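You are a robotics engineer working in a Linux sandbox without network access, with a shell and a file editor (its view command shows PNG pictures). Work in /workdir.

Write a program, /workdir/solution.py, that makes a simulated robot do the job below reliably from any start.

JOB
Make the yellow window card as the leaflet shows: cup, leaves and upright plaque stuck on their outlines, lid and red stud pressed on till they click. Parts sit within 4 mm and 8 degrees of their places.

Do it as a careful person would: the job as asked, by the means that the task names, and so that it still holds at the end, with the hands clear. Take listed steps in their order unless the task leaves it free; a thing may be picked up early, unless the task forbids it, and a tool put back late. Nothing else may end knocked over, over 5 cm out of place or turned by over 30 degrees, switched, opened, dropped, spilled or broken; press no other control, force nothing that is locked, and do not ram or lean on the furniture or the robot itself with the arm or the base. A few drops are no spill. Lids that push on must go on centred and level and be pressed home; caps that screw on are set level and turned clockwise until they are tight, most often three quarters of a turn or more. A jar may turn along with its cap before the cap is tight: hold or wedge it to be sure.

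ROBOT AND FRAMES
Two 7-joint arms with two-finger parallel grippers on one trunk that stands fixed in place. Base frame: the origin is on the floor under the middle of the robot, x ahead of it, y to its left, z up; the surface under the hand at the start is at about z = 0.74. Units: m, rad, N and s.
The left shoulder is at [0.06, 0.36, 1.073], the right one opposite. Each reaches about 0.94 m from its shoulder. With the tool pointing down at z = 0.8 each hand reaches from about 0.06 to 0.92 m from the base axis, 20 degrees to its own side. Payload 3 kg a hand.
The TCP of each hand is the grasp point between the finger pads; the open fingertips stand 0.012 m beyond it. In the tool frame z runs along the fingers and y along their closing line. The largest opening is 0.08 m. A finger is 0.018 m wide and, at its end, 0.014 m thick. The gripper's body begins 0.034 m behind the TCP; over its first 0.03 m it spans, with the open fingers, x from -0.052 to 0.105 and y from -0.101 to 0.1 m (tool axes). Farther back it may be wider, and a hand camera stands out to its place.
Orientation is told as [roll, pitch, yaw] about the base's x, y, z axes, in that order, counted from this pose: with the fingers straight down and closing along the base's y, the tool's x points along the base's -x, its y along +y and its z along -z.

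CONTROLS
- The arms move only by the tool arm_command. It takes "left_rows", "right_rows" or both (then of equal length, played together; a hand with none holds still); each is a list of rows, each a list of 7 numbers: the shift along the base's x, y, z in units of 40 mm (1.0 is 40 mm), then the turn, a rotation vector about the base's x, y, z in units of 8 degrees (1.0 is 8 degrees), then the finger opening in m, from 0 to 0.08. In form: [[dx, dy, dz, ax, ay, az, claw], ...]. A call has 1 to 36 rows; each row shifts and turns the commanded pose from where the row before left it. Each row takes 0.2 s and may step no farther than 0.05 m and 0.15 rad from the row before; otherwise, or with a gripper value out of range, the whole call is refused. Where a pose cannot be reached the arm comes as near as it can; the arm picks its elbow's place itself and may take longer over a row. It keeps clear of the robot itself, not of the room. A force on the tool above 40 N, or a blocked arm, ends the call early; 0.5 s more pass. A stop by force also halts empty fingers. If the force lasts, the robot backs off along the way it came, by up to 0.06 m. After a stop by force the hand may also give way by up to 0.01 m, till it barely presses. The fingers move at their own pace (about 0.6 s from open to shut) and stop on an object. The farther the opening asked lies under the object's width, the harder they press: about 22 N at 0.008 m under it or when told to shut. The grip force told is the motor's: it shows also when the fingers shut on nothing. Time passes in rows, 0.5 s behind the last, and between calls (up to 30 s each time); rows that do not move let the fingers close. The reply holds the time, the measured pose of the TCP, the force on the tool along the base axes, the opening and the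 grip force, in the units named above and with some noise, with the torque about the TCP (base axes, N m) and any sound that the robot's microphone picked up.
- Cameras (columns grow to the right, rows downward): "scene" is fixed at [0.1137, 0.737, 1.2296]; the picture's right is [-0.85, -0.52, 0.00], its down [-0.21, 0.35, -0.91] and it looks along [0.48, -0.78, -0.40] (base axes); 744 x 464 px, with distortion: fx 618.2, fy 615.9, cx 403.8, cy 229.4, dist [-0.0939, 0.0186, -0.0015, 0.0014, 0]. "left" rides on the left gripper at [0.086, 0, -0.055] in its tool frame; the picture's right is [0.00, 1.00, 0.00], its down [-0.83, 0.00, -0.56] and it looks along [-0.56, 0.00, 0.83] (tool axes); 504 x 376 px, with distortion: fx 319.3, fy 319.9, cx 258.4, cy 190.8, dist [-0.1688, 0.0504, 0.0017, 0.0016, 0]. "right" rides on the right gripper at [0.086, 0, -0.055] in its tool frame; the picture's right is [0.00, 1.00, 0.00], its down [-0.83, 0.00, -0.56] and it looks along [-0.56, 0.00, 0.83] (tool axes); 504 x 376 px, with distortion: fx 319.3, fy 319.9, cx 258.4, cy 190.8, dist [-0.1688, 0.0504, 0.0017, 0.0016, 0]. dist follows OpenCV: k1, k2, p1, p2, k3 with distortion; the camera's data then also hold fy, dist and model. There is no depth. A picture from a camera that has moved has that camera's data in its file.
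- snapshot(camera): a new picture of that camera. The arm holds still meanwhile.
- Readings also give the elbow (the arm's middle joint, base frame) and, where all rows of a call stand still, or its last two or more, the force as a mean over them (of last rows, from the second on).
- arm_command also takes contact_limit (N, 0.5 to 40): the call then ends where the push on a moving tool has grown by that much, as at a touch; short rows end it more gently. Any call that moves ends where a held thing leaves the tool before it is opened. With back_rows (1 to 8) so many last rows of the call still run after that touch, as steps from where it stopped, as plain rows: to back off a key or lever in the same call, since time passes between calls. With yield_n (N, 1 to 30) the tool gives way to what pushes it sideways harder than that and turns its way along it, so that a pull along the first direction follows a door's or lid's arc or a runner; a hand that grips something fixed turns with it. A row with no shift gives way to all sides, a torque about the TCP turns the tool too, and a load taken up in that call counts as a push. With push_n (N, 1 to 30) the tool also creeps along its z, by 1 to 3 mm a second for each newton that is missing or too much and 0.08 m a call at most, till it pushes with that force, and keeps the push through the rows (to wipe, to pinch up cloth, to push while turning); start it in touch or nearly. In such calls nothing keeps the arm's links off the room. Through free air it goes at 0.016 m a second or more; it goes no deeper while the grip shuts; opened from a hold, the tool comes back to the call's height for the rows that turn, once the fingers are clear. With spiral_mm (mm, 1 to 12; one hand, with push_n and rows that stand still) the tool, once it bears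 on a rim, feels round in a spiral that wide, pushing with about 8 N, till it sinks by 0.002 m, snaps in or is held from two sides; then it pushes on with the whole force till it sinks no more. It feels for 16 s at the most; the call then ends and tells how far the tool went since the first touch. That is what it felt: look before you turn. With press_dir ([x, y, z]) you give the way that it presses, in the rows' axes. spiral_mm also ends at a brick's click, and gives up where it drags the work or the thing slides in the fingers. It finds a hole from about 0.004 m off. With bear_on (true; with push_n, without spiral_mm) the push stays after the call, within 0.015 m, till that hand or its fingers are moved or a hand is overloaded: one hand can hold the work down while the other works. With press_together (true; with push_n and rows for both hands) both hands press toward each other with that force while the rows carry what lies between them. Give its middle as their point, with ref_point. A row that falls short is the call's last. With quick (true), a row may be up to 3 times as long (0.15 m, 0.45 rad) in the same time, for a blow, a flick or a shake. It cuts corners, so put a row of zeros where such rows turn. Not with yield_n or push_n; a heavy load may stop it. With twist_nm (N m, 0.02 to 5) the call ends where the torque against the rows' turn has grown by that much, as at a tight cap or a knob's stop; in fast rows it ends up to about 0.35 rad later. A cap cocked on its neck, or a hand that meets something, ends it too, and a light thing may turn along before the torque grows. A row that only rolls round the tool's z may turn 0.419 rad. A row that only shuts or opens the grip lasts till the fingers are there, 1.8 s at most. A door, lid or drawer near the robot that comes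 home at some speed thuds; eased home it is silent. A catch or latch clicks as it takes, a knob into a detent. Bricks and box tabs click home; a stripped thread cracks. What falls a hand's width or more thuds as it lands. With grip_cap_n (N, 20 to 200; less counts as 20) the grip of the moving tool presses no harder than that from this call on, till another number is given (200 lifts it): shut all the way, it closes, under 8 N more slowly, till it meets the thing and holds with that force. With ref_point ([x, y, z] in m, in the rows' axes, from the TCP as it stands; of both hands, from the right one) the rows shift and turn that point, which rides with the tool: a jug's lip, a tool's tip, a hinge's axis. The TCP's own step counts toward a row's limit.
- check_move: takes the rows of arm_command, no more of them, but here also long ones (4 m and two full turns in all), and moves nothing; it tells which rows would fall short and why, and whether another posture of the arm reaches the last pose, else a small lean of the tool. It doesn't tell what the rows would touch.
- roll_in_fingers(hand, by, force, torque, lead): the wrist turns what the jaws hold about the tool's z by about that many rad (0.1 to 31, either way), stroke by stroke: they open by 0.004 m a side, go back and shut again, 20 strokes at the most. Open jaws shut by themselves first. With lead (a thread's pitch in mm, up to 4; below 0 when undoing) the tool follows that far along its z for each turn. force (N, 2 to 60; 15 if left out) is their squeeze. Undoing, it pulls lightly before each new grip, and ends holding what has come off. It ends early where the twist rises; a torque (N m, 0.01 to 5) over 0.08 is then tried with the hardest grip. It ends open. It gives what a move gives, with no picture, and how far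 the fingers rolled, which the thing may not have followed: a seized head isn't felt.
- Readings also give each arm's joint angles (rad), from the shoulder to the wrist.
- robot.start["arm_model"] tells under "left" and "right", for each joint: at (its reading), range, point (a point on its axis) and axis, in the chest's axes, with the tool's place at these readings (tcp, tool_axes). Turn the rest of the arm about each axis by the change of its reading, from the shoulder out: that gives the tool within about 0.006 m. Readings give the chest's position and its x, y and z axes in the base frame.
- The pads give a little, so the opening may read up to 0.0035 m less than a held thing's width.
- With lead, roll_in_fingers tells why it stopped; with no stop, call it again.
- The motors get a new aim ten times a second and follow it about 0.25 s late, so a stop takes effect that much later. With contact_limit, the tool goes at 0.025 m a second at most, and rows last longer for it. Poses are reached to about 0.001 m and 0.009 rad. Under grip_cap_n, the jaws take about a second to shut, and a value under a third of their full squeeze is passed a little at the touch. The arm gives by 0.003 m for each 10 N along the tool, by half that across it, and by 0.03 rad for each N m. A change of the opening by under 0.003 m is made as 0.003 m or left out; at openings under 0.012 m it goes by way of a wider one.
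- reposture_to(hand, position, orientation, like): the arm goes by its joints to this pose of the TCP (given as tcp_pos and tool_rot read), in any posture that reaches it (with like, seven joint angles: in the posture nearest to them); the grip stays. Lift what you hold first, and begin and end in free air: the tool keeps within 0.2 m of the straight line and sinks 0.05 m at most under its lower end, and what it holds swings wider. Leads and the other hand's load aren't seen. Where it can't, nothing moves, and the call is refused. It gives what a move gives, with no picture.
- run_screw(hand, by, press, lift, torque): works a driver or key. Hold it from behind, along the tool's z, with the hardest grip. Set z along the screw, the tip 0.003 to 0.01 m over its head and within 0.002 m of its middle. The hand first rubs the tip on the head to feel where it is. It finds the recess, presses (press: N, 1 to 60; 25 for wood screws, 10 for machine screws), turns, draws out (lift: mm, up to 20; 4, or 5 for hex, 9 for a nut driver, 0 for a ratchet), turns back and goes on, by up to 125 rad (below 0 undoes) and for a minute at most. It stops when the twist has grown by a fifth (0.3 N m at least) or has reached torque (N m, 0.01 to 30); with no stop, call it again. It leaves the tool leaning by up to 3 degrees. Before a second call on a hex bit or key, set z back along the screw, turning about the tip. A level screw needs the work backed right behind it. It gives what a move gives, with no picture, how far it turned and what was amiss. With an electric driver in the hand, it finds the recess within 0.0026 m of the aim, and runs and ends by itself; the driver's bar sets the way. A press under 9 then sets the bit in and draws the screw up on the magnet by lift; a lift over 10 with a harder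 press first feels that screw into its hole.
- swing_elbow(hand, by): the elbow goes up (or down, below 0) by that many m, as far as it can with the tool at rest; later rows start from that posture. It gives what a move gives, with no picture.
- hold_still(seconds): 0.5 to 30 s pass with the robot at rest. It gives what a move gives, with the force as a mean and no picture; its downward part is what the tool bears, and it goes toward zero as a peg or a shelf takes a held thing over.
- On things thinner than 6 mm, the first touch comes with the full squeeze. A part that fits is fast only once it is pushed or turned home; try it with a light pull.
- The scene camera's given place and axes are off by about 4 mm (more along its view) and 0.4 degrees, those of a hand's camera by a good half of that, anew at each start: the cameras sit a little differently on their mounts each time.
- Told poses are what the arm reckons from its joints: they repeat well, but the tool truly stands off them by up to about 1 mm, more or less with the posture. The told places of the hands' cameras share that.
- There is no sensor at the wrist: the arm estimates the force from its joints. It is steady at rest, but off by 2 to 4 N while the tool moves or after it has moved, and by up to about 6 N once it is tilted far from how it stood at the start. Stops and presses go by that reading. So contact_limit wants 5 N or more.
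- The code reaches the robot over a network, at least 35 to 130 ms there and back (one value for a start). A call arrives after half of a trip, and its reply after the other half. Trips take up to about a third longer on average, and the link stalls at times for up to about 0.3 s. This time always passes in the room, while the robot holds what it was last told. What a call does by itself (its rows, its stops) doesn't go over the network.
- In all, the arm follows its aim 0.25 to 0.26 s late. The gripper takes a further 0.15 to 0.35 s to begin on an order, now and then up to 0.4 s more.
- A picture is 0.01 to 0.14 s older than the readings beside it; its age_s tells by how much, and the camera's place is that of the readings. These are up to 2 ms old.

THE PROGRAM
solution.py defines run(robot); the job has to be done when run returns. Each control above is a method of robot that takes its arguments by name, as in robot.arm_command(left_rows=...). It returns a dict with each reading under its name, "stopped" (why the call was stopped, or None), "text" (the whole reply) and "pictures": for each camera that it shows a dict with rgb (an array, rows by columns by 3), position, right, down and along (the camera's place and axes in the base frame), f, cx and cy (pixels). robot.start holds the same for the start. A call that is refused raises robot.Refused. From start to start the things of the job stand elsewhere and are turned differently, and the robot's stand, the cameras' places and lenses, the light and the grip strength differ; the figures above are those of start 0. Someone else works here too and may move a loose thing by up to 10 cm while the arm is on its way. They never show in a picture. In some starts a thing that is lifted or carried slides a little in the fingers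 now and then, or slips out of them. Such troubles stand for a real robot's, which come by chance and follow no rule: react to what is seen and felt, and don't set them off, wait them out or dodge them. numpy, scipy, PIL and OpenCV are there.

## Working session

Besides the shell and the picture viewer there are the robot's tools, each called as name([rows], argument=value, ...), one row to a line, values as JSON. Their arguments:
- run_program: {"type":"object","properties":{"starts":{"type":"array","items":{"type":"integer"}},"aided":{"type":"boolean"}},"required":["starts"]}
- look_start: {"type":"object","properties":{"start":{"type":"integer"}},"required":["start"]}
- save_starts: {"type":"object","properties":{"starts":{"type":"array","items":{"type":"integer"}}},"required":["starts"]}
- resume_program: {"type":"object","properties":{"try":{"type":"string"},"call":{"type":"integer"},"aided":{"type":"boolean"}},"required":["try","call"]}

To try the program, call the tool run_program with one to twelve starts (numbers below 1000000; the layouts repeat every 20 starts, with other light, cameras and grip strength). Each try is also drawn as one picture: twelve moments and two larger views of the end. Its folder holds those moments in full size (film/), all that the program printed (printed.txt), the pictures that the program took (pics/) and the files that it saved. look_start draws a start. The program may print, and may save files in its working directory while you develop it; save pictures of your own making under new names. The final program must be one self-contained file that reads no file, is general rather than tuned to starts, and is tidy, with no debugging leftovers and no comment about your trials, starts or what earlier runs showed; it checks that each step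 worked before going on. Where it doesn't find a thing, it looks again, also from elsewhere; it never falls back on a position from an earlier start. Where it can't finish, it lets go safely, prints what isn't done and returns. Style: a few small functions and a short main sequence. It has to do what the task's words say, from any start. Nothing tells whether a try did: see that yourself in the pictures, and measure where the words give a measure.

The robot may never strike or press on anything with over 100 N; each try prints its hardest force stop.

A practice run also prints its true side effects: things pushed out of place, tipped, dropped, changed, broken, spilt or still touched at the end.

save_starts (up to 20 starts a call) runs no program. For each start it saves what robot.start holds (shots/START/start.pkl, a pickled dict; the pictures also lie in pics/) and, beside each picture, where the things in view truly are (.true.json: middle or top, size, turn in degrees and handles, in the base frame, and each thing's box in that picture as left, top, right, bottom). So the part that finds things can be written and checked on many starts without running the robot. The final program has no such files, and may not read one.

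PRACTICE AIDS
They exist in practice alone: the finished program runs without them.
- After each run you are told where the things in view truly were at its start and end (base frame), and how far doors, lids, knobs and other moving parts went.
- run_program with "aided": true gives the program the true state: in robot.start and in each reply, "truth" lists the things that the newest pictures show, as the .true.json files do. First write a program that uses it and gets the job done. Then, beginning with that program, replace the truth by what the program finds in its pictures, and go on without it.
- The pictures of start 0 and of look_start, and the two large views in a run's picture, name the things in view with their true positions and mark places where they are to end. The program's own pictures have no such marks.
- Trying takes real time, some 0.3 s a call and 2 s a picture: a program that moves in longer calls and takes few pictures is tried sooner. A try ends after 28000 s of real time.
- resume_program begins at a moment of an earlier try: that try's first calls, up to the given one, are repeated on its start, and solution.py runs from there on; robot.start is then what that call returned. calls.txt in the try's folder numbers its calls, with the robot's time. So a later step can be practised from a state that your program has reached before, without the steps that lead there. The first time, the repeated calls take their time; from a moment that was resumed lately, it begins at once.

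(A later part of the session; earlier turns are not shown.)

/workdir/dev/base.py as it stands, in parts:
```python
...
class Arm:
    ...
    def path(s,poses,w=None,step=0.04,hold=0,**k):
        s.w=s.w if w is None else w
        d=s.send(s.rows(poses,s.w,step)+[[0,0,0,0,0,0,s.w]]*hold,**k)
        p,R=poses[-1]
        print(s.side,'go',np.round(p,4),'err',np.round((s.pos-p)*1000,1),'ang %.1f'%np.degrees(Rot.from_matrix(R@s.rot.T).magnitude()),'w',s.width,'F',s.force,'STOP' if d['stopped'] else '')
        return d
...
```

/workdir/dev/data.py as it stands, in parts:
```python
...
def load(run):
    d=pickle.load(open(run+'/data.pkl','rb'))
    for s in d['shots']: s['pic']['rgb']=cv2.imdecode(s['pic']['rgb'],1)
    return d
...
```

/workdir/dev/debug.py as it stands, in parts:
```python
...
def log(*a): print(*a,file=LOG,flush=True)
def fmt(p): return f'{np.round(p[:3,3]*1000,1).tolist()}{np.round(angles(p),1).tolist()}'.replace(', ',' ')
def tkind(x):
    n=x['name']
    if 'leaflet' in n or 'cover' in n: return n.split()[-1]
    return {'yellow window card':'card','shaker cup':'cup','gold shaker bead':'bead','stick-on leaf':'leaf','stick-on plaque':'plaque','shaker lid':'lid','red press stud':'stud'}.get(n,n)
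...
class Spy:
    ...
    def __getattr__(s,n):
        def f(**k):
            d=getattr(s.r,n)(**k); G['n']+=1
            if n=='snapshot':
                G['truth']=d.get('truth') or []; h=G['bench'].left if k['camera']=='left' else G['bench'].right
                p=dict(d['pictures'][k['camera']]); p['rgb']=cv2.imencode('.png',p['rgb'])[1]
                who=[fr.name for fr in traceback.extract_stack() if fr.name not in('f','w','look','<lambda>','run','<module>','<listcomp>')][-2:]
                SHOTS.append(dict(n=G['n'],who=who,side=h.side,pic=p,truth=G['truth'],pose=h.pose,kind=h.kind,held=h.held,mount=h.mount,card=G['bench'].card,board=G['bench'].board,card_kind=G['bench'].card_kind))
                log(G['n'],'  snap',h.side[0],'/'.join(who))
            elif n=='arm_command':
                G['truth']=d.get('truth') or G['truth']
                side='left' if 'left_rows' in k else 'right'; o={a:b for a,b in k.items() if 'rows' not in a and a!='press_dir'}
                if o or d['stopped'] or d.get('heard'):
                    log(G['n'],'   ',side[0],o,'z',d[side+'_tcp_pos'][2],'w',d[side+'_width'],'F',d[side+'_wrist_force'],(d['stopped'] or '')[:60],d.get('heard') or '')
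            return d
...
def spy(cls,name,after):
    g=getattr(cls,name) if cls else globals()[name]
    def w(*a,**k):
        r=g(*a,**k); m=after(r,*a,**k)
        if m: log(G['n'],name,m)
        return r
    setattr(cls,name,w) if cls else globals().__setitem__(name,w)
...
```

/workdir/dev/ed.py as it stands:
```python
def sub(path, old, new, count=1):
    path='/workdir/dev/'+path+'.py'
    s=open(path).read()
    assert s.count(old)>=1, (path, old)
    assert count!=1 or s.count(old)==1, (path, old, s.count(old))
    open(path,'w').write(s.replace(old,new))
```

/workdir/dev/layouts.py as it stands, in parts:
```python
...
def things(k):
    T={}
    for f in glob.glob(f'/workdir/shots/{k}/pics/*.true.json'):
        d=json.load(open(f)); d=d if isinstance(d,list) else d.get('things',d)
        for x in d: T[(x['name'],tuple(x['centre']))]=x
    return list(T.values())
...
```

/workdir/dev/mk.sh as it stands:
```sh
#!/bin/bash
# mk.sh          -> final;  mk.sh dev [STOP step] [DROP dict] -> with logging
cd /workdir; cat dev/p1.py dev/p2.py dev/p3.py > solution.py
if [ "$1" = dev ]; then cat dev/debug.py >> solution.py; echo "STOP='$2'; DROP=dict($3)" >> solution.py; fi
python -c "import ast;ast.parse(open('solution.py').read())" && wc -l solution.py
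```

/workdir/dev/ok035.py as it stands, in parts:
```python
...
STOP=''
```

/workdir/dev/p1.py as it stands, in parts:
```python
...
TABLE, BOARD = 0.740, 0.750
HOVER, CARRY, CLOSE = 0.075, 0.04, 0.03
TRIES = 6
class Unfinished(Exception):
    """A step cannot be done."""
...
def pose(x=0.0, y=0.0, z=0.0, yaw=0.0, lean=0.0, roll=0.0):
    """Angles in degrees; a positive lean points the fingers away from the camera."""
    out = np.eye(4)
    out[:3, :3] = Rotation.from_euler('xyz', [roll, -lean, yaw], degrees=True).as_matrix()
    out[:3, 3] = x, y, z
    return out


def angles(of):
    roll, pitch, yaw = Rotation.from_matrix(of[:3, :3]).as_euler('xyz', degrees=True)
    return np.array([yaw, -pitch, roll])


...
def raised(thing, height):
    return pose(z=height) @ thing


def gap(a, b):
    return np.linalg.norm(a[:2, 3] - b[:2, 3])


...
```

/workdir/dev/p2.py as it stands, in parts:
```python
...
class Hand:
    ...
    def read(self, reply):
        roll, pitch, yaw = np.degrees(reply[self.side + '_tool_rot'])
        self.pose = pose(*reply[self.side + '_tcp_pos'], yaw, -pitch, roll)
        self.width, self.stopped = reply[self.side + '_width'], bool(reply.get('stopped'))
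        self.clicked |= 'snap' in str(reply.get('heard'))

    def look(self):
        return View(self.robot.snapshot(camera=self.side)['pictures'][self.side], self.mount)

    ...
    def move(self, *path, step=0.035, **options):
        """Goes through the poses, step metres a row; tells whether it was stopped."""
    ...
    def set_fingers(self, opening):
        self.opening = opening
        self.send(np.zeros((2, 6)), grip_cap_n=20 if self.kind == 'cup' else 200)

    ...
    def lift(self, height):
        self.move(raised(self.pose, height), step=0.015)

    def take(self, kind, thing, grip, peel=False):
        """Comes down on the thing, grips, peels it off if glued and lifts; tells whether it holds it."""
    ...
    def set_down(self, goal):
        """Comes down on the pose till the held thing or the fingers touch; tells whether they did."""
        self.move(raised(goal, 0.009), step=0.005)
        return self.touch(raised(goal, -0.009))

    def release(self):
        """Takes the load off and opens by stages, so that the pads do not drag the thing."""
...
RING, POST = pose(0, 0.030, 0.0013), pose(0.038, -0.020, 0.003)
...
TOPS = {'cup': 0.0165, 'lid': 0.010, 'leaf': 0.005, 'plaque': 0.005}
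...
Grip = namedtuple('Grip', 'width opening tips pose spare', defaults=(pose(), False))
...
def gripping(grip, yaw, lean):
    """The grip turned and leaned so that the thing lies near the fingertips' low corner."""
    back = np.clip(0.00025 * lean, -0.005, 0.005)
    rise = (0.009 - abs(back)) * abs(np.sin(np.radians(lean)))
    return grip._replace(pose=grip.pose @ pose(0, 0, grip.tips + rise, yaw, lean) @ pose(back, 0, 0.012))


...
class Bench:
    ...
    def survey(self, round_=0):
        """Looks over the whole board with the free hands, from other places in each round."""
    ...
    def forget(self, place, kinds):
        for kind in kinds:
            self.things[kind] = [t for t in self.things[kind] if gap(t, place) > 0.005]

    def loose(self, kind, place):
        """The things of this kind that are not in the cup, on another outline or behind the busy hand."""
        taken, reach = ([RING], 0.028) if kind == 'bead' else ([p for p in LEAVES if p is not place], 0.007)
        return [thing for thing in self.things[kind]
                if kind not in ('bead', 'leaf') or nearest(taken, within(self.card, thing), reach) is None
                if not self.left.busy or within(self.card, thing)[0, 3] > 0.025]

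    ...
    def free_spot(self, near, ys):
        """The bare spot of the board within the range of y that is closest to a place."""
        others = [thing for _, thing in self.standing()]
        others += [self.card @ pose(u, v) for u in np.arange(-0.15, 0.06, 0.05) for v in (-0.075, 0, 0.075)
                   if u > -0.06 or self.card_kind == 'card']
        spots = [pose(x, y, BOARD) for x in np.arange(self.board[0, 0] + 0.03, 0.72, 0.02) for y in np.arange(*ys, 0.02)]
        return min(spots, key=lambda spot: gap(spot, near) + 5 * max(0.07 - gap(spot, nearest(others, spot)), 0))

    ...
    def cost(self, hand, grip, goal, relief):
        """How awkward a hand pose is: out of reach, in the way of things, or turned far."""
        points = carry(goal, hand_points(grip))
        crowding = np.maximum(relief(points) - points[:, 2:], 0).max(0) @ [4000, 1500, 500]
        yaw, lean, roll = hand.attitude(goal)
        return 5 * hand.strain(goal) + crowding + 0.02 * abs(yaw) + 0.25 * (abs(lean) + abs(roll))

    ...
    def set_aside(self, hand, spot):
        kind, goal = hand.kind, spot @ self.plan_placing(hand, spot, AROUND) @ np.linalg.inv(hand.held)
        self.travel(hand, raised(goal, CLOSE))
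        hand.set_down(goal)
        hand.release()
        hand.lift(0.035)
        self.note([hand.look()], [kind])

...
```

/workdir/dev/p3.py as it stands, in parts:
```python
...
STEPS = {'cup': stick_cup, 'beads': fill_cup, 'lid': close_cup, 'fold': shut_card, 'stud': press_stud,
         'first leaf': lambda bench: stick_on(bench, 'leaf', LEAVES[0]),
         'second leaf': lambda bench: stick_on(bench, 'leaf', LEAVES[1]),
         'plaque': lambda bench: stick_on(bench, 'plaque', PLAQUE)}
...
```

```bash
cd /workdir; cat > /tmp/e.py <<'EOF'
import sys; sys.path.insert(0,'dev')
from ed import sub
sub('p2','''AROUND = tuple(range(-180, 180, 10))
''','''# A leaf or plaque that is not face up is taken by its ends and passed on by its sides.
BY_ENDS = {'leaf': Grip(0.025, 0.04, 0.001), 'plaque': Grip(0.055, 0.07, 0.001)}
BY_SIDES = Grip(0.0135, 0.03, 0.0)
AROUND = tuple(range(-180, 180, 10))
''')
sub('p2','''        """Looks over the whole board with the free hands, from other places in each round."""''','''        """Pictures the whole board with the free hands, from other places in each round."""''')
sub('p2','''                          if t[2, 3] > BOARD + 0.004]
''','''                          if t[2, 3] > BOARD + 0.004]
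        return views
''')
sub('p2','''        for round_ in range(4):
            if self.card is not None and self.loose(kind, place):
                return self.loose(kind, place)[0]
            if round_ < 3:
                self.survey(round_)
        raise Unfinished(f'no {kind} is in sight and reach' if''','''        for round_ in range(TRIES + 1):
            if self.card is not None and self.loose(kind, place):
                return self.loose(kind, place)[0]
            if round_ < TRIES:
                views = self.survey(round_ % 3)
                if kind in BY_ENDS:
                    self.turn_up(kind, views)
        raise Unfinished(f'no {kind} is in sight and reach' if''')
sub('p2','''    def travel(self, hand, goal):
        """Moves high over the board; turns well clear of the leaflet and a busy hand. A free one makes way."""
        other = self.right if hand is self.left else self.left
''','''    def handiest(self, thing, grips):
        """The hand and the grip that are least awkward at the thing."""
        relief = self.relief(thing)
        return min(product(self.hands, grips), key=lambda way: self.cost(*way, thing @ way[1].pose, relief))

    def other(self, hand):
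        return self.right if hand is self.left else self.left

    def travel(self, hand, goal):
        """Moves high over the board; turns well clear of the leaflet and a busy hand. A free one makes way."""
        other = self.other(hand)
''')
sub('p2','''                self.set_aside(hand, self.free_spot(thing, np.clip(thing[1, 3] + [-0.12, 0.12], -0.3, 0.3)))
''','''                self.set_aside(hand, self.free_spot(thing))
''')
sub('p2','''    def free_spot(self, near, ys):
        """The bare spot of the board within the range of y that is closest to a place."""
''','''    def free_spot(self, near, ys=(-0.3, 0.3)):
        """The bare spot of the board within the range of y that is closest to a place."""
''')
sub('p2','''    def check_hold(self, hand, view):''','''    def turn_up(self, kind, views):
        """Finds a leaf or plaque that shows its bare wood, makes sure from right above and turns it."""
        seen = partial(bare_wood, length=BY_ENDS[kind].width + 0.002, board=self.board, cup=self.card @ RING)
        above = [Grip(0, 0.08, 0, pose(yaw=yaw) @ pose(0.05, 0, 0.07, lean=-25)) for yaw in AROUND]
        for rough, _ in chain(*map(seen, views)):
            hand, grip = self.handiest(rough, above)
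            hand.opening = grip.opening
            self.travel(hand, rough @ grip.pose)
            for thing, width in seen(hand.look()):
                if gap(thing, rough) < 0.03:
                    return self.turn(kind, thing, on_edge=width < 0.009)

    def turn(self, kind, thing, on_edge):
        """Lays a thing down that stands on its edge; else turns it over from hand to hand."""
        hand, grip = self.handiest(thing, [gripping(BY_ENDS[kind]._replace(pose=pose(x)), yaw, lean)
                                           for x, yaw, lean in product((0, -0.004, 0.004), (0, 180), (0, -15))])
        hand.opening = grip.opening
        self.travel(hand, raised(thing @ grip.pose, CLOSE))
        if hand.take(kind, thing, grip):
            if on_edge:
                hand.held = pose(0, 0, -0.018, lean=40)
            else:
                hand = self.hand_over(hand)
            if hand.holds():
                self.set_aside(hand, self.free_spot(thing))

    def hand_over(self, giver):
        """The hands meet tip to tip, level and crosswise; gives the one that took the thing."""
        taker, middle = self.other(giver), self.board[0, 0] + 0.08
        giver.lift(0.1)
        giver.move(pose(middle, 0, 0.93, 0, -45, -90 * giver.sign))
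        if not giver.holds():
            return giver
        thing = giver.pose @ giver.held @ pose(0, 0, TOPS[giver.kind], yaw=90, roll=180)
        grip = min((gripping(BY_SIDES, yaw, 0) for yaw in (0, 180)), key=lambda g: abs(angles(thing @ g.pose)[0]))
        taker.opening = grip.opening
        taker.move(thing @ grip.pose @ pose(z=0.05))
        taker.move(thing @ grip.pose, step=0.005, contact_limit=10)
        taker.close_on(giver.kind, grip)
        giver.kind = None
        giver.set_fingers(0.08)
        giver.move(giver.pose @ pose(z=0.08), giver.home)
        taker.move(pose(middle, 0.05 * taker.sign, 0.93))
        return taker

    def check_hold(self, hand, view):''')
sub('p2','''        self.kind, self.grip, self.held = kind, grip, np.linalg.inv(grip.pose)
        self.set_fingers(0)
        if self.holds():
''','''        self.close_on(kind, grip)
        if self.holds():
''')
sub('p2','''    def holds(self):''','''    def close_on(self, kind, grip):
        self.kind, self.grip, self.held = kind, grip, np.linalg.inv(grip.pose)
        self.set_fingers(0)

    def holds(self):''')
sub('p1','''from itertools import product''','''from functools import partial
from itertools import chain, product''')
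sub('p3','''                hand.set_down(goal)
                hand.release()
        lies = sits''','''                hand.set_down(goal)
                hand.release()
            else:
                bench.things[kind] = []
        lies = sits''')
EOF
python /tmp/e.py
cat >> dev/debug.py <<'EOF'
def TL(k): return [(x['centre'],x['yaw'],x['tilt']) for x in G['truth'] if tkind(x)==k]
spy(Bench,'turn',lambda r,b,k,t,on_edge:f"{k} {fmt(t)} edge {on_edge} -> {TL(k)}")
spy(Bench,'hand_over',lambda r,b,h:f"{r.side} {r.kind} {r.width}")
def flip_test(b):
    b.survey()
    for k in ('leaf','plaque'):
        t=b.things[k][0]; b.forget(t,[k]); b.turn(k,t@pose(yaw=90*(k=='leaf')),on_edge=False)
        b.turn_up(k,b.survey())
        t=min(b.things[k],key=lambda t:t[2,3])@pose(yaw=90*(k=='leaf')); b.forget(t,[k])
        h,g=b.handiest(t,[gripping(BY_ENDS[k],y,26) for y in (0,180)]); h.opening=g.opening; b.travel(h,raised(t@g.pose,CLOSE))
        if h.take(k,t,g):
            h.held=pose(0,0,-.025,lean=52); b.set_aside(h,b.free_spot(t)); log(G['n'],'STOOD',TL(k))
        for _ in range(2): b.turn_up(k,b.survey())
    raise Unfinished('dev stop')
_run2=run
def run(robot):
    if STOP=='flip': STEPS['cup']=flip_test
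    _run2(robot)
EOF
dev/mk.sh dev flip
```

```text
1191 solution.py
```

run_program(starts=[308,309], aided=true)

```text
start 308: the program ran to its end; ended at 76 s after 36 calls; force stops 0; side effects: none; picture: runs/043_start308/film.png
truly, at the start (base frame, m): yellow window card middle [0.562, -0.042, 0.754], turned 167.0 degrees; shaker cup middle [0.52, 0.113, 0.758], turned -131.0 degrees; gold shaker bead middle [0.536, 0.289, 0.754], turned 139.0 degrees; gold shaker bead middle [0.646, 0.089, 0.754], turned 58.0 degrees; gold shaker bead middle [0.736, 0.323, 0.754], turned -89.0 degrees; stick-on leaf middle [0.68, -0.235, 0.761], turned -90.0 degrees; stick-on leaf middle [0.68, -0.305, 0.761], turned -90.0 degrees; stick-on plaque middle [0.6, -0.27, 0.761], turned -90.0 degrees; shaker lid middle [0.614, 0.336, 0.755], turned -104.0 degrees; red press stud middle [0.566, -0.207, 0.755], turned 137.0 degrees; pink project board middle [0.59, -0.035, 0.749], turned -90.0 degrees; yellow window card cover middle [0.661, -0.057, 0.76], turned to 11.0 degrees (shut 180.0, open 0.0); window card leaflet middle [0.888, 0.047, 0.873], turned -97.0 degrees
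truly, at the end (base frame, m): yellow window card middle [0.562, -0.042, 0.754], turned 167.0 degrees; shaker cup middle [0.52, 0.113, 0.758], turned -131.0 degrees; gold shaker bead middle [0.536, 0.289, 0.754], turned 139.0 degrees; gold shaker bead middle [0.646, 0.089, 0.754], turned 58.0 degrees; gold shaker bead middle [0.736, 0.323, 0.754], turned -89.0 degrees; stick-on leaf middle [0.68, -0.235, 0.761], turned -90.0 degrees; stick-on leaf middle [0.522, -0.087, 0.754], turned 179.0 degrees; stick-on plaque middle [0.6, -0.27, 0.761], turned -90.0 degrees; shaker lid middle [0.614, 0.336, 0.755], turned -104.0 degrees; red press stud middle [0.566, -0.207, 0.755], turned 137.0 degrees
truly, parts that move: yellow window card cover turns from 180 (shut) to 0 (open) degrees: 11 at the start, 11 to 11 on the way, 11 at the end
Not done: cup, beads, lid, fold, stud, first leaf, second leaf, plaque (the left hand cannot get where it has to go).

start 309: the program ran to its end; ended at 75 s after 36 calls; force stops 0; side effects: none; picture: runs/043_start309/film.png
truly, at the start (base frame, m): yellow window card middle [0.659, 0.021, 0.754], turned 99.0 degrees; shaker cup middle [0.688, 0.387, 0.758], turned 73.0 degrees; gold shaker bead middle [0.682, 0.163, 0.754], turned -54.0 degrees; gold shaker bead middle [0.629, 0.391, 0.754], turned 101.0 degrees; gold shaker bead middle [0.556, 0.388, 0.754], turned 138.0 degrees; stick-on leaf middle [0.68, -0.185, 0.761], turned -90.0 degrees; stick-on leaf middle [0.68, -0.255, 0.761], turned -90.0 degrees; stick-on plaque middle [0.6, -0.22, 0.761], turned -90.0 degrees; shaker lid middle [0.486, 0.168, 0.755], turned 123.0 degrees; red press stud middle [0.478, 0.072, 0.755], turned -58.0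 degrees; yellow window card cover middle [0.683, -0.075, 0.76], turned to 11.0 degrees (shut 180.0, open 0.0); pink project board middle [0.59, 0.015, 0.749], turned -90.0 degrees
truly, at the end (base frame, m): yellow window card middle [0.659, 0.021, 0.754], turned 99.0 degrees; shaker cup middle [0.688, 0.387, 0.758], turned 73.0 degrees; gold shaker bead middle [0.682, 0.163, 0.754], turned -54.0 degrees; gold shaker bead middle [0.629, 0.391, 0.754], turned 101.0 degrees; gold shaker bead middle [0.556, 0.388, 0.754], turned 138.0 degrees; stick-on leaf middle [0.549, -0.078, 0.752], turned -178.0 degrees; stick-on leaf middle [0.68, -0.255, 0.761], turned -90.0 degrees; stick-on plaque middle [0.6, -0.22, 0.761], turned -90.0 degrees; shaker lid middle [0.486, 0.168, 0.755], turned 123.0 degrees; red press stud middle [0.478, 0.072, 0.755], turned -58.0 degrees
truly, parts that move: yellow window card cover turns from 180 (shut) to 0 (open) degrees: 11 at the start, 11 to 11 on the way, 11 at the end
Not done: cup, beads, lid, fold, stud, first leaf, second leaf, plaque (the left hand cannot get where it has to go).
```

```bash
cd /workdir; cat runs/043_start309/log.txt | cut -c1-260 | head -30; sed -n 14,37p runs/043_start309/calls.txt | cut -c1-200
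```

```text
0 === step cup
3   snap l flip_test/survey
5   snap l flip_test/survey
8   snap r flip_test/survey
10   snap r flip_test/survey
10 survey {'cup': 1, 'lid': 2, 'bead': 3, 'stud': 1, 'leaf': 2, 'plaque': 1} card [658.7 19.8 750.7][98.8 0.4 -0.2]
13     r {'contact_limit': 8} z 0.7723 w 0.04 F [-0.3, 0.2, -0.7]  
14     r {'grip_cap_n': 200} z 0.7722 w 0.0247 F [0.0, 0.4, -0.8]  
19     l {'contact_limit': 10} z 0.9304 w 0.0298 F [-1.4, 4.7, -2.3]  
20     l {'grip_cap_n': 200} z 0.9299 w 0.0115 F [0.2, 4.7, -1.6]  
21     r {'grip_cap_n': 200} z 0.93 w 0.0796 F [-1.1, 0.1, 0.7]  
23 hand_over left leaf 0.0119
28     l {'contact_limit': 6} z 0.7724 w 0.0119 F [-0.9, 1.4, -0.2]  
29     l {'contact_limit': 6} z 0.7726 w 0.0119 F [-0.9, 1.3, -0.1]  
31     l {'grip_cap_n': 200} z 0.7734 w 0.0158 F [-0.8, 1.3, -0.1]  
32     l {'grip_cap_n': 200} z 0.7734 w 0.0239 F [-0.7, 1.2, -0.3]  
END [('card', [0.659, 0.021, 0.754], 99.0, 0), ('cup', [0.688, 0.387, 0.758], 73.0, 0), ('bead', [0.682, 0.163, 0.754], -54.0, 0), ('bead', [0.629, 0.391, 0.754], 101.0, 0), ('bead', [0.556, 0.388, 0.754], 138.0, 0), ('leaf', [0.549, -0.078, 0.752], -178.0, 18
14 25.9 s arm_command
15 27.2 s arm_command
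16 29.4 s arm_command
17 33.0 s arm_command
18 36.5 s arm_command
19 39.5 s arm_command
20 40.9 s arm_command
21 42.6 s arm_command
22 46.8 s arm_command
23 50.9 s arm_command
24 52.8 s arm_command
25 53.6 s arm_command
26 54.4 s arm_command
27 55.7 s arm_command
28 62.1 s arm_command
29 62.8 s arm_command
30 63.8 s arm_command
31 65.3 s arm_command
32 66.6 s arm_command
33 68.0 s arm_command
34 69.3 s arm_command
35 73.3 s arm_command
36 74.7 s arm_command
```

View /workdir/runs/043_start309/film.png

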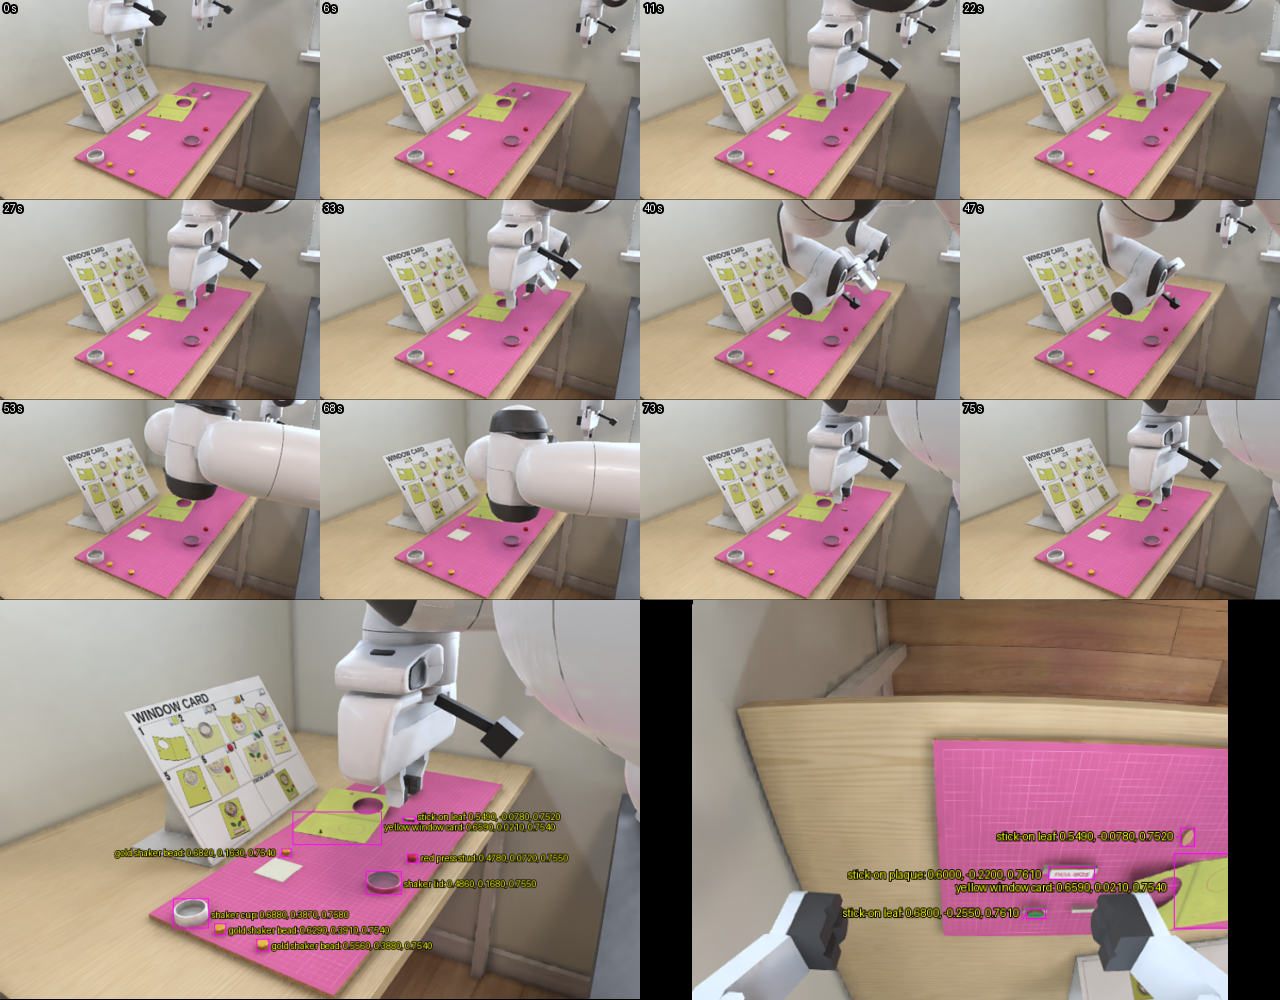

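```bash
cd /workdir; cat > /tmp/e.py <<'EOF'
import sys; sys.path.insert(0,'dev')
from ed import sub
sub('p2','''    def touch(self, goal, force=6):''','''    def straighten(self):
        """Goes home, with the elbow up as at the start."""
        self.read(self.robot.reposture_to(hand=self.side, position=self.home[:3, 3].tolist(), orientation=[0, 0, 0],
                                          like=list(self.robot.start[self.side + '_joint angles'])))

    def touch(self, goal, force=6):''')
sub('p2','''        giver.move(giver.pose @ pose(z=0.08), giver.home)
        taker.move(pose(middle, 0.05 * taker.sign, 0.93))
''','''        giver.move(giver.pose @ pose(z=0.08))
        giver.straighten()
        taker.straighten()
''')
EOF
python /tmp/e.py; python - <<'EOF'
import pickle,glob
d=pickle.load(open(glob.glob('/workdir/shots/*/start.pkl')[0],'rb')); print([k for k in d]); print(d.get('left_joint angles'))
EOF
sed -i "s/            elif n=='arm_command':/            elif n=='reposture_to': log(G['n'],'repost',k['hand'],d[k['hand']+'_joint angles'],d[k['hand']+'_tcp_pos'],d['stopped'])\n&/" dev/debug.py; dev/mk.sh dev flip
```

```text
['stopped', 'text', 't', 'left_tcp_pos', 'left_tool_rot', 'left_wrist_force', 'left_wrist_torque', 'left_width', 'left_gripper_force', 'left_joint angles', 'left_elbow', 'right_tcp_pos', 'right_tool_rot', 'right_wrist_force', 'right_wrist_torque', 'right_width', 'right_gripper_force', 'right_joint angles', 'right_elbow', 'chest position', 'chest axes', 'pictures', 'arm_model']
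[0.171, -0.311, 0.131, 2.374, 0.045, 1.075, 0.272]
1198 solution.py
```

run_program(starts=[308,309], aided=true)

```text
start 308: the program ran to its end; ended at 78 s after 36 calls; force stops 0; side effects: none; picture: runs/044_start308/film.png
truly, at the start (base frame, m): yellow window card middle [0.562, -0.042, 0.754], turned 167.0 degrees; shaker cup middle [0.52, 0.113, 0.758], turned -131.0 degrees; gold shaker bead middle [0.536, 0.289, 0.754], turned 139.0 degrees; gold shaker bead middle [0.646, 0.089, 0.754], turned 58.0 degrees; gold shaker bead middle [0.736, 0.323, 0.754], turned -89.0 degrees; stick-on leaf middle [0.68, -0.235, 0.761], turned -90.0 degrees; stick-on leaf middle [0.68, -0.305, 0.761], turned -90.0 degrees; stick-on plaque middle [0.6, -0.27, 0.761], turned -90.0 degrees; shaker lid middle [0.614, 0.336, 0.755], turned -104.0 degrees; red press stud middle [0.566, -0.207, 0.755], turned 137.0 degrees; pink project board middle [0.59, -0.035, 0.749], turned -90.0 degrees; yellow window card cover middle [0.661, -0.057, 0.76], turned to 11.0 degrees (shut 180.0, open 0.0); window card leaflet middle [0.888, 0.047, 0.873], turned -97.0 degrees
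truly, at the end (base frame, m): yellow window card middle [0.562, -0.042, 0.754], turned 167.0 degrees; shaker cup middle [0.52, 0.113, 0.758], turned -131.0 degrees; gold shaker bead middle [0.536, 0.289, 0.754], turned 139.0 degrees; gold shaker bead middle [0.646, 0.089, 0.754], turned 58.0 degrees; gold shaker bead middle [0.736, 0.323, 0.754], turned -89.0 degrees; stick-on leaf middle [0.68, -0.235, 0.761], turned -90.0 degrees; stick-on leaf middle [0.532, -0.268, 0.752], turned -180.0 degrees; stick-on plaque middle [0.6, -0.27, 0.761], turned -90.0 degrees; shaker lid middle [0.614, 0.336, 0.755], turned -104.0 degrees; red press stud middle [0.566, -0.207, 0.755], turned 137.0 degrees
truly, parts that move: yellow window card cover turns from 180 (shut) to 0 (open) degrees: 11 at the start, 11 to 11 on the way, 11 at the end
Not done: cup, beads, lid, fold, stud, first leaf, second leaf, plaque (the left hand cannot get where it has to go).

start 309: the program ran to its end; ended at 75 s after 36 calls; force stops 0; side effects: none; picture: runs/044_start309/film.png
truly, at the start (base frame, m): yellow window card middle [0.659, 0.021, 0.754], turned 99.0 degrees; shaker cup middle [0.688, 0.387, 0.758], turned 73.0 degrees; gold shaker bead middle [0.682, 0.163, 0.754], turned -54.0 degrees; gold shaker bead middle [0.629, 0.391, 0.754], turned 101.0 degrees; gold shaker bead middle [0.556, 0.388, 0.754], turned 138.0 degrees; stick-on leaf middle [0.68, -0.185, 0.761], turned -90.0 degrees; stick-on leaf middle [0.68, -0.255, 0.761], turned -90.0 degrees; stick-on plaque middle [0.6, -0.22, 0.761], turned -90.0 degrees; shaker lid middle [0.486, 0.168, 0.755], turned 123.0 degrees; red press stud middle [0.478, 0.072, 0.755], turned -58.0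 degrees; yellow window card cover middle [0.683, -0.075, 0.76], turned to 11.0 degrees (shut 180.0, open 0.0); pink project board middle [0.59, 0.015, 0.749], turned -90.0 degrees
truly, at the end (base frame, m): yellow window card middle [0.659, 0.021, 0.754], turned 99.0 degrees; shaker cup middle [0.688, 0.387, 0.758], turned 73.0 degrees; gold shaker bead middle [0.682, 0.163, 0.754], turned -54.0 degrees; gold shaker bead middle [0.629, 0.391, 0.754], turned 101.0 degrees; gold shaker bead middle [0.556, 0.388, 0.754], turned 138.0 degrees; stick-on leaf middle [0.68, -0.185, 0.761], turned -90.0 degrees; stick-on leaf middle [0.595, -0.239, 0.766], turned 179.0 degrees; stick-on plaque middle [0.6, -0.22, 0.761], turned -90.0 degrees; shaker lid middle [0.486, 0.168, 0.755], turned 123.0 degrees; red press stud middle [0.478, 0.072, 0.755], turned -58.0 degrees
truly, parts that move: yellow window card cover turns from 180 (shut) to 0 (open) degrees: 11 at the start, 11 to 11 on the way, 11 at the end
Not done: cup, beads, lid, fold, stud, first leaf, second leaf, plaque (the left hand cannot get where it has to go).
```

```bash
cd /workdir; grep -v snap runs/044_start309/log.txt | cut -c1-200 | sed -n 7,16p;  grep -v snap runs/044_start308/log.txt | cut -c1-200 | sed -n 7,12p; cat > /tmp/hs.py <<'EOF'
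import pickle
EOF
```

```text
21     r {'grip_cap_n': 200} z 0.9298 w 0.08 F [-1.2, -1.0, 0.0]  
23 repost right [-0.637, -0.796, 0.696, 2.833, 0.56, 1.049, -0.412] [0.3802, -0.3504, 1.0004] None
24 repost left [-0.529, -0.749, 0.595, 2.847, 0.471, 1.0, -0.339] [0.3798, 0.3498, 0.9997] None
24 hand_over left leaf 0.0114
29     l {'contact_limit': 6} z 0.7874 w 0.0113 F [-1.2, 1.2, 1.6]  
31     l {'grip_cap_n': 200} z 0.7875 w 0.0143 F [-1.3, 2.0, 0.3]  
32     l {'grip_cap_n': 200} z 0.7875 w 0.0233 F [-1.3, 1.9, 0.3]  
END [('card', [0.659, 0.021, 0.754], 99.0, 0), ('cup', [0.688, 0.387, 0.758], 73.0, 0), ('bead', [0.682, 0.163, 0.754], -54.0, 0), ('bead', [0.629, 0.391, 0.754], 101.0, 0), ('bead', [0.556, 0.388, 0.
21     r {'grip_cap_n': 200} z 0.9306 w 0.0795 F [3.5, 0.0, -2.9]  
23 repost right [-0.202, -0.66, 0.253, 2.864, 0.194, 0.929, -0.115] [0.3794, -0.3496, 1.0001] None
24 repost left [0.007, -0.644, 0.024, 2.871, 0.021, 0.909, 0.01] [0.3798, 0.35, 1.0002] None
24 hand_over left leaf 0.011
29     l {'contact_limit': 6} z 0.7622 w 0.011 F [3.3, -0.1, 2.1] stopped in row 14 (left hand): the force on the tool changed 
31     l {'grip_cap_n': 200} z 0.7632 w 0.0148 F [2.0, 1.2, 2.3]  
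```

```bash
cd /workdir; cat > /tmp/e.py <<'EOF'
import sys; sys.path.insert(0,'dev')
from ed import sub
sub('p2','''    def free_spot(self, near, ys=(-0.3, 0.3)):
        """The bare spot of the board within the range of y that is closest to a place."""
''','''    def free_spot(self, near, beside=(-0.12, 0.12)):
        """The bare spot of the board that is closest to a place, within a range of y from it."""
        ys = np.arange(*np.clip(near[1, 3] + beside, -0.3, 0.3), 0.02)
''')
sub('p2','''for y in np.arange(*ys, 0.02)]''','''for y in ys]''')
sub('p2','''                self.set_aside(hand, self.free_spot(thing))

    def hand_over''','''                self.set_aside(hand, self.free_spot(thing if on_edge else pose(0.55, 0.03 * hand.sign)))

    def hand_over''')
sub('p3','''bench.free_spot(card, card[1, 3] - [0.26, 0.15])''','''bench.free_spot(card, (-0.26, -0.15))''')
EOF
python /tmp/e.py; dev/mk.sh dev flip
```

```text
1199 solution.py
```

run_program(starts=[308,309], aided=true)

```text
start 308: the program ran to its end; ended at 126 s after 61 calls; force stops 1, the hardest at 40 N; side effects: none; picture: runs/045_start308/film.png
truly, at the start (base frame, m): yellow window card middle [0.562, -0.042, 0.754], turned 167.0 degrees; shaker cup middle [0.52, 0.113, 0.758], turned -131.0 degrees; gold shaker bead middle [0.536, 0.289, 0.754], turned 139.0 degrees; gold shaker bead middle [0.646, 0.089, 0.754], turned 58.0 degrees; gold shaker bead middle [0.736, 0.323, 0.754], turned -89.0 degrees; stick-on leaf middle [0.68, -0.235, 0.761], turned -90.0 degrees; stick-on leaf middle [0.68, -0.305, 0.761], turned -90.0 degrees; stick-on plaque middle [0.6, -0.27, 0.761], turned -90.0 degrees; shaker lid middle [0.614, 0.336, 0.755], turned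 -104.0 degrees; red press stud middle [0.566, -0.207, 0.755], turned 137.0 degrees; pink project board middle [0.59, -0.035, 0.749], turned -90.0 degrees; yellow window card cover middle [0.661, -0.057, 0.76], turned to 11.0 degrees (shut 180.0, open 0.0); window card leaflet middle [0.888, 0.047, 0.873], turned -97.0 degrees
truly, at the end (base frame, m): yellow window card middle [0.562, -0.042, 0.754], turned 167.0 degrees; shaker cup middle [0.52, 0.113, 0.758], turned -131.0 degrees; gold shaker bead middle [0.536, 0.289, 0.754], turned 139.0 degrees; gold shaker bead middle [0.646, 0.089, 0.754], turned 58.0 degrees; gold shaker bead middle [0.736, 0.323, 0.754], turned -89.0 degrees; stick-on leaf middle [0.68, -0.235, 0.761], turned -90.0 degrees; stick-on leaf middle [0.459, 0.03, 0.752], turned 180.0 degrees; stick-on plaque middle [0.6, -0.27, 0.761], turned -90.0 degrees; shaker lid middle [0.614, 0.336, 0.755], turned -104.0 degrees; red press stud middle [0.566, -0.207, 0.755], turned 137.0 degrees
truly, parts that move: yellow window card cover turns from 180 (shut) to 0 (open) degrees: 11 at the start, 11 to 11 on the way, 11 at the end
Not done: cup, beads, lid, fold, stud, first leaf, second leaf, plaque (row 15 steps farther than a row can; nothing moved).

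start 309: the program ran to its end; ended at 127 s after 63 calls; force stops 0; side effects: none; picture: runs/045_start309/film.png
truly, at the start (base frame, m): yellow window card middle [0.659, 0.021, 0.754], turned 99.0 degrees; shaker cup middle [0.688, 0.387, 0.758], turned 73.0 degrees; gold shaker bead middle [0.682, 0.163, 0.754], turned -54.0 degrees; gold shaker bead middle [0.629, 0.391, 0.754], turned 101.0 degrees; gold shaker bead middle [0.556, 0.388, 0.754], turned 138.0 degrees; stick-on leaf middle [0.68, -0.185, 0.761], turned -90.0 degrees; stick-on leaf middle [0.68, -0.255, 0.761], turned -90.0 degrees; stick-on plaque middle [0.6, -0.22, 0.761], turned -90.0 degrees; shaker lid middle [0.486, 0.168, 0.755], turned 123.0 degrees; red press stud middle [0.478, 0.072, 0.755], turned -58.0 degrees; yellow window card cover middle [0.683, -0.075, 0.76], turned to 11.0 degrees (shut 180.0, open 0.0); pink project board middle [0.59, 0.015, 0.749], turned -90.0 degrees
truly, at the end (base frame, m): yellow window card middle [0.659, 0.021, 0.754], turned 99.0 degrees; shaker cup middle [0.688, 0.387, 0.758], turned 73.0 degrees; gold shaker bead middle [0.682, 0.163, 0.754], turned -54.0 degrees; gold shaker bead middle [0.629, 0.391, 0.754], turned 101.0 degrees; gold shaker bead middle [0.556, 0.388, 0.754], turned 138.0 degrees; stick-on leaf middle [0.68, -0.185, 0.761], turned -90.0 degrees; stick-on leaf middle [0.522, 0.01, 0.752], turned 180.0 degrees; stick-on plaque middle [0.6, -0.22, 0.761], turned -90.0 degrees; shaker lid middle [0.486, 0.168, 0.755], turned 123.0 degrees; red press stud middle [0.478, 0.072, 0.755], turned -57.0 degrees
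truly, parts that move: yellow window card cover turns from 180 (shut) to 0 (open) degrees: 11 at the start, 11 to 11 on the way, 11 at the end
Not done: cup, beads, lid, fold, stud, first leaf, second leaf, plaque (row 15 steps farther than a row can; nothing moved).
```

```bash
cd /workdir; for s in 308 309; do grep -E "turn |hand_over|STOOD|Error|stopped" runs/045_start$s/log.txt | cut -c1-200 ; done
```

```text
24 hand_over left leaf 0.0116
27     l {'contact_limit': 6} z 0.7621 w 0.0116 F [0.9, 0.3, 1.5] stopped in row 6 (left hand): the force on the tool passed i 
33 turn leaf [679.1 -305.0 759.0][179.2 -0.0 0.0] edge False -> [([0.68, -0.235, 0.761], -90.0, 0), ([0.459, 0.03, 0.752], 180.0, 180)]
53     l {'contact_limit': 6} z 0.7628 w 0.0249 F [1.4, 1.7, 2.5] stopped in row 36 (left hand): the force on the tool changed 
24 hand_over left leaf 0.0116
27     l {'contact_limit': 6} z 0.7619 w 0.0116 F [0.6, -0.7, 0.1] stopped in row 7 (left hand): the force on the tool changed  
33 turn leaf [679.0 -256.3 759.4][179.5 -0.0 0.0] edge False -> [([0.68, -0.185, 0.761], -90.0, 0), ([0.521, 0.01, 0.752], 180.0, 180)]
55     l {'contact_limit': 6} z 0.7624 w 0.025 F [-0.4, 0.7, 1.3] stopped in row 36 (left hand): the force on the tool changed 
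```

```bash
cd /workdir; grep -v snap runs/045_start308/log.txt | cut -c1-200 | sed -n 7,20p; grep -l "passed i" runs/0[34]*/log.txt | wc -l;  grep -h "passed i" runs/0[34]*/log.txt | cut -c1-110 | head -20
```

```text
21     r {'grip_cap_n': 200} z 0.9321 w 0.0798 F [1.7, 0.3, -3.5]  
23 repost right [-0.202, -0.658, 0.251, 2.862, 0.188, 0.929, -0.112] [0.38, -0.3505, 1.0003] None
24 repost left [0.005, -0.639, 0.031, 2.866, 0.017, 0.915, 0.021] [0.3803, 0.3496, 0.9999] None
24 hand_over left leaf 0.0116
27     l {'contact_limit': 6} z 0.7621 w 0.0116 F [0.9, 0.3, 1.5] stopped in row 6 (left hand): the force on the tool passed i 
29     l {'grip_cap_n': 200} z 0.7633 w 0.0157 F [0.9, -0.8, 0.0]  
30     l {'grip_cap_n': 200} z 0.7632 w 0.0235 F [0.9, -0.8, 0.0]  
33 set_aside [460.0 30.0 750.0][0.0 -0.0 0.0]
33 turn leaf [679.1 -305.0 759.0][179.2 -0.0 0.0] edge False -> [([0.68, -0.235, 0.761], -90.0, 0), ([0.459, 0.03, 0.752], 180.0, 180)]
42 survey {'cup': 1, 'lid': 2, 'bead': 3, 'stud': 1, 'leaf': 1, 'plaque': 1} card [561.5 -42.6 750.4][166.7 0.1 -0.2]
48     l {'contact_limit': 8} z 0.7631 w 0.0394 F [1.0, 0.4, 1.3]  
49     l {'grip_cap_n': 200} z 0.7632 w 0.0249 F [0.7, 0.6, 0.8]  
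53     l {'contact_limit': 6} z 0.7628 w 0.0249 F [1.4, 1.7, 2.5] stopped in row 36 (left hand): the force on the tool changed 
55     l {'grip_cap_n': 200} z 0.7629 w 0.0281 F [1.5, 1.6, 1.3]  
2
80     l {'grip_cap_n': 200} z 0.7703 w 0.0141 F [-0.6, 0.1, 0.5] stopped in row 1 (left hand): the force on t
300     l {} z 0.7913 w 0.0001 F [0.7, -0.7, -0.2] stopped in row 3 (left hand): the force on the tool passed 
27     l {'contact_limit': 6} z 0.7621 w 0.0116 F [0.9, 0.3, 1.5] stopped in row 6 (left hand): the force on t
```

```bash
cd /workdir; cat > /tmp/e.py <<'EOF'
import sys; sys.path.insert(0,'dev')
from ed import sub
sub('p2','''        giver.lift(0.1)
        giver.move(pose(middle, 0, 0.93, 0, -45, -90 * giver.sign))
''','''        self.travel(giver, pose(middle, 0.1 * giver.sign, BOARD + 0.1))
        giver.move(pose(middle, 0, 0.93, 0, -45, -90 * giver.sign))
''')
sub('p2','Grip(0.0135, 0.03, 0.0)','Grip(0.0135, 0.03, 0.001)')
EOF
python /tmp/e.py; dev/mk.sh dev flip
```

```text
1199 solution.py
```

run_program(starts=[308,309], aided=true)

```text
start 308: the program ran to its end; ended at 303 s after 140 calls; force stops 0; side effects: wcard plaque on the floor; picture: runs/046_start308/film.png
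truly, at the start (base frame, m): yellow window card middle [0.562, -0.042, 0.754], turned 167.0 degrees; shaker cup middle [0.52, 0.113, 0.758], turned -131.0 degrees; gold shaker bead middle [0.536, 0.289, 0.754], turned 139.0 degrees; gold shaker bead middle [0.646, 0.089, 0.754], turned 58.0 degrees; gold shaker bead middle [0.736, 0.323, 0.754], turned -89.0 degrees; stick-on leaf middle [0.68, -0.235, 0.761], turned -90.0 degrees; stick-on leaf middle [0.68, -0.305, 0.761], turned -90.0 degrees; stick-on plaque middle [0.6, -0.27, 0.761], turned -90.0 degrees; shaker lid middle [0.614, 0.336, 0.755], turned -104.0 degrees; red press stud middle [0.566, -0.207, 0.755], turned 137.0 degrees; pink project board middle [0.59, -0.035, 0.749], turned -90.0 degrees; yellow window card cover middle [0.661, -0.057, 0.76], turned to 11.0 degrees (shut 180.0, open 0.0); window card leaflet middle [0.888, 0.047, 0.873], turned -97.0 degrees
truly, at the end (base frame, m): yellow window card middle [0.563, -0.042, 0.754], turned 167.0 degrees; shaker cup middle [0.52, 0.113, 0.758], turned -131.0 degrees; gold shaker bead middle [0.537, 0.289, 0.754], turned 139.0 degrees; gold shaker bead middle [0.647, 0.089, 0.754], turned 58.0 degrees; gold shaker bead middle [0.737, 0.323, 0.754], turned -89.0 degrees; stick-on leaf middle [0.68, -0.235, 0.761], turned -90.0 degrees; stick-on leaf middle [0.459, 0.032, 0.752], turned -12.0 degrees; stick-on plaque middle [0.456, 0.326, 0.002], turned -149.0 degrees; shaker lid middle [0.615, 0.336, 0.755], turned -104.0 degrees; red press stud middle [0.566, -0.207, 0.755], turned 137.0 degrees
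truly, parts that move: yellow window card cover turns from 180 (shut) to 0 (open) degrees: 11 at the start, 11 to 11 on the way, 11 at the end
Not done: cup, beads, lid, fold, stud, first leaf, second leaf, plaque (the right hand cannot get where it has to go).

start 309: the program ran to its end; ended at 237 s after 115 calls; force stops 1, the hardest at 40 N; side effects: wcard plaque on the floor; picture: runs/046_start309/film.png
truly, at the start (base frame, m): yellow window card middle [0.659, 0.021, 0.754], turned 99.0 degrees; shaker cup middle [0.688, 0.387, 0.758], turned 73.0 degrees; gold shaker bead middle [0.682, 0.163, 0.754], turned -54.0 degrees; gold shaker bead middle [0.629, 0.391, 0.754], turned 101.0 degrees; gold shaker bead middle [0.556, 0.388, 0.754], turned 138.0 degrees; stick-on leaf middle [0.68, -0.185, 0.761], turned -90.0 degrees; stick-on leaf middle [0.68, -0.255, 0.761], turned -90.0 degrees; stick-on plaque middle [0.6, -0.22, 0.761], turned -90.0 degrees; shaker lid middle [0.486, 0.168, 0.755], turned 123.0 degrees; red press stud middle [0.478, 0.072, 0.755], turned -58.0 degrees; yellow window card cover middle [0.683, -0.075, 0.76], turned to 11.0 degrees (shut 180.0, open 0.0); pink project board middle [0.59, 0.015, 0.749], turned -90.0 degrees
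truly, at the end (base frame, m): yellow window card middle [0.659, 0.021, 0.754], turned 99.0 degrees; shaker cup middle [0.688, 0.387, 0.758], turned 73.0 degrees; gold shaker bead middle [0.682, 0.163, 0.754], turned -54.0 degrees; gold shaker bead middle [0.629, 0.391, 0.754], turned 101.0 degrees; gold shaker bead middle [0.556, 0.388, 0.754], turned 138.0 degrees; stick-on leaf middle [0.68, -0.185, 0.761], turned -90.0 degrees; stick-on leaf middle [0.412, 0.038, 0.742], turned -112.0 degrees; stick-on plaque middle [0.593, 0.438, 0.002], turned 141.0 degrees; shaker lid middle [0.486, 0.168, 0.755], turned 123.0 degrees; red press stud middle [0.478, 0.073, 0.755], turned -57.0 degrees
truly, parts that move: yellow window card cover turns from 180 (shut) to 0 (open) degrees: 11 at the start, 11 to 11 on the way, 11 at the end
Not done: cup, beads, lid, fold, stud, first leaf, second leaf, plaque (the right hand cannot get where it has to go).
```

```bash
cd /workdir; for s in 308 309; do grep -E "turn |hand_over|STOOD|Error|passed|left the" runs/046_start$s/log.txt | cut -c1-200 ; done
```

```text
24 hand_over left leaf 0.0119
33 turn leaf [679.0 -305.0 759.0][179.1 -0.0 0.0] edge False -> [([0.68, -0.235, 0.761], -90.0, 0), ([0.46, 0.03, 0.752], 179.0, 180)]
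59 hand_over right leaf 0.0116
68 turn leaf [459.6 29.9 750.0][90.7 -0.0 0.0] edge False -> [([0.68, -0.235, 0.761], -90.0, 0), ([0.46, 0.031, 0.752], 1.0, 0)]
124 hand_over left plaque 0.0148
17     r {} z 0.9227 w 0.0 F [-0.2, -0.8, 0.0] stopped in row 13 (right hand): the held thing left the tool thud
17 hand_over right None 0.0
17 turn leaf [679.0 -256.4 759.1][179.0 -0.0 0.0] edge False -> [([0.68, -0.185, 0.761], -90.0, 0), ([0.415, 0.037, 0.747], -88.0, 139)]
41     r {'grip_cap_n': 200} z 0.7776 w 0.0 F [0.8, -0.4, 1.5] stopped in row 1 (right hand): the force on the tool passed  
99 hand_over left plaque 0.0151
```

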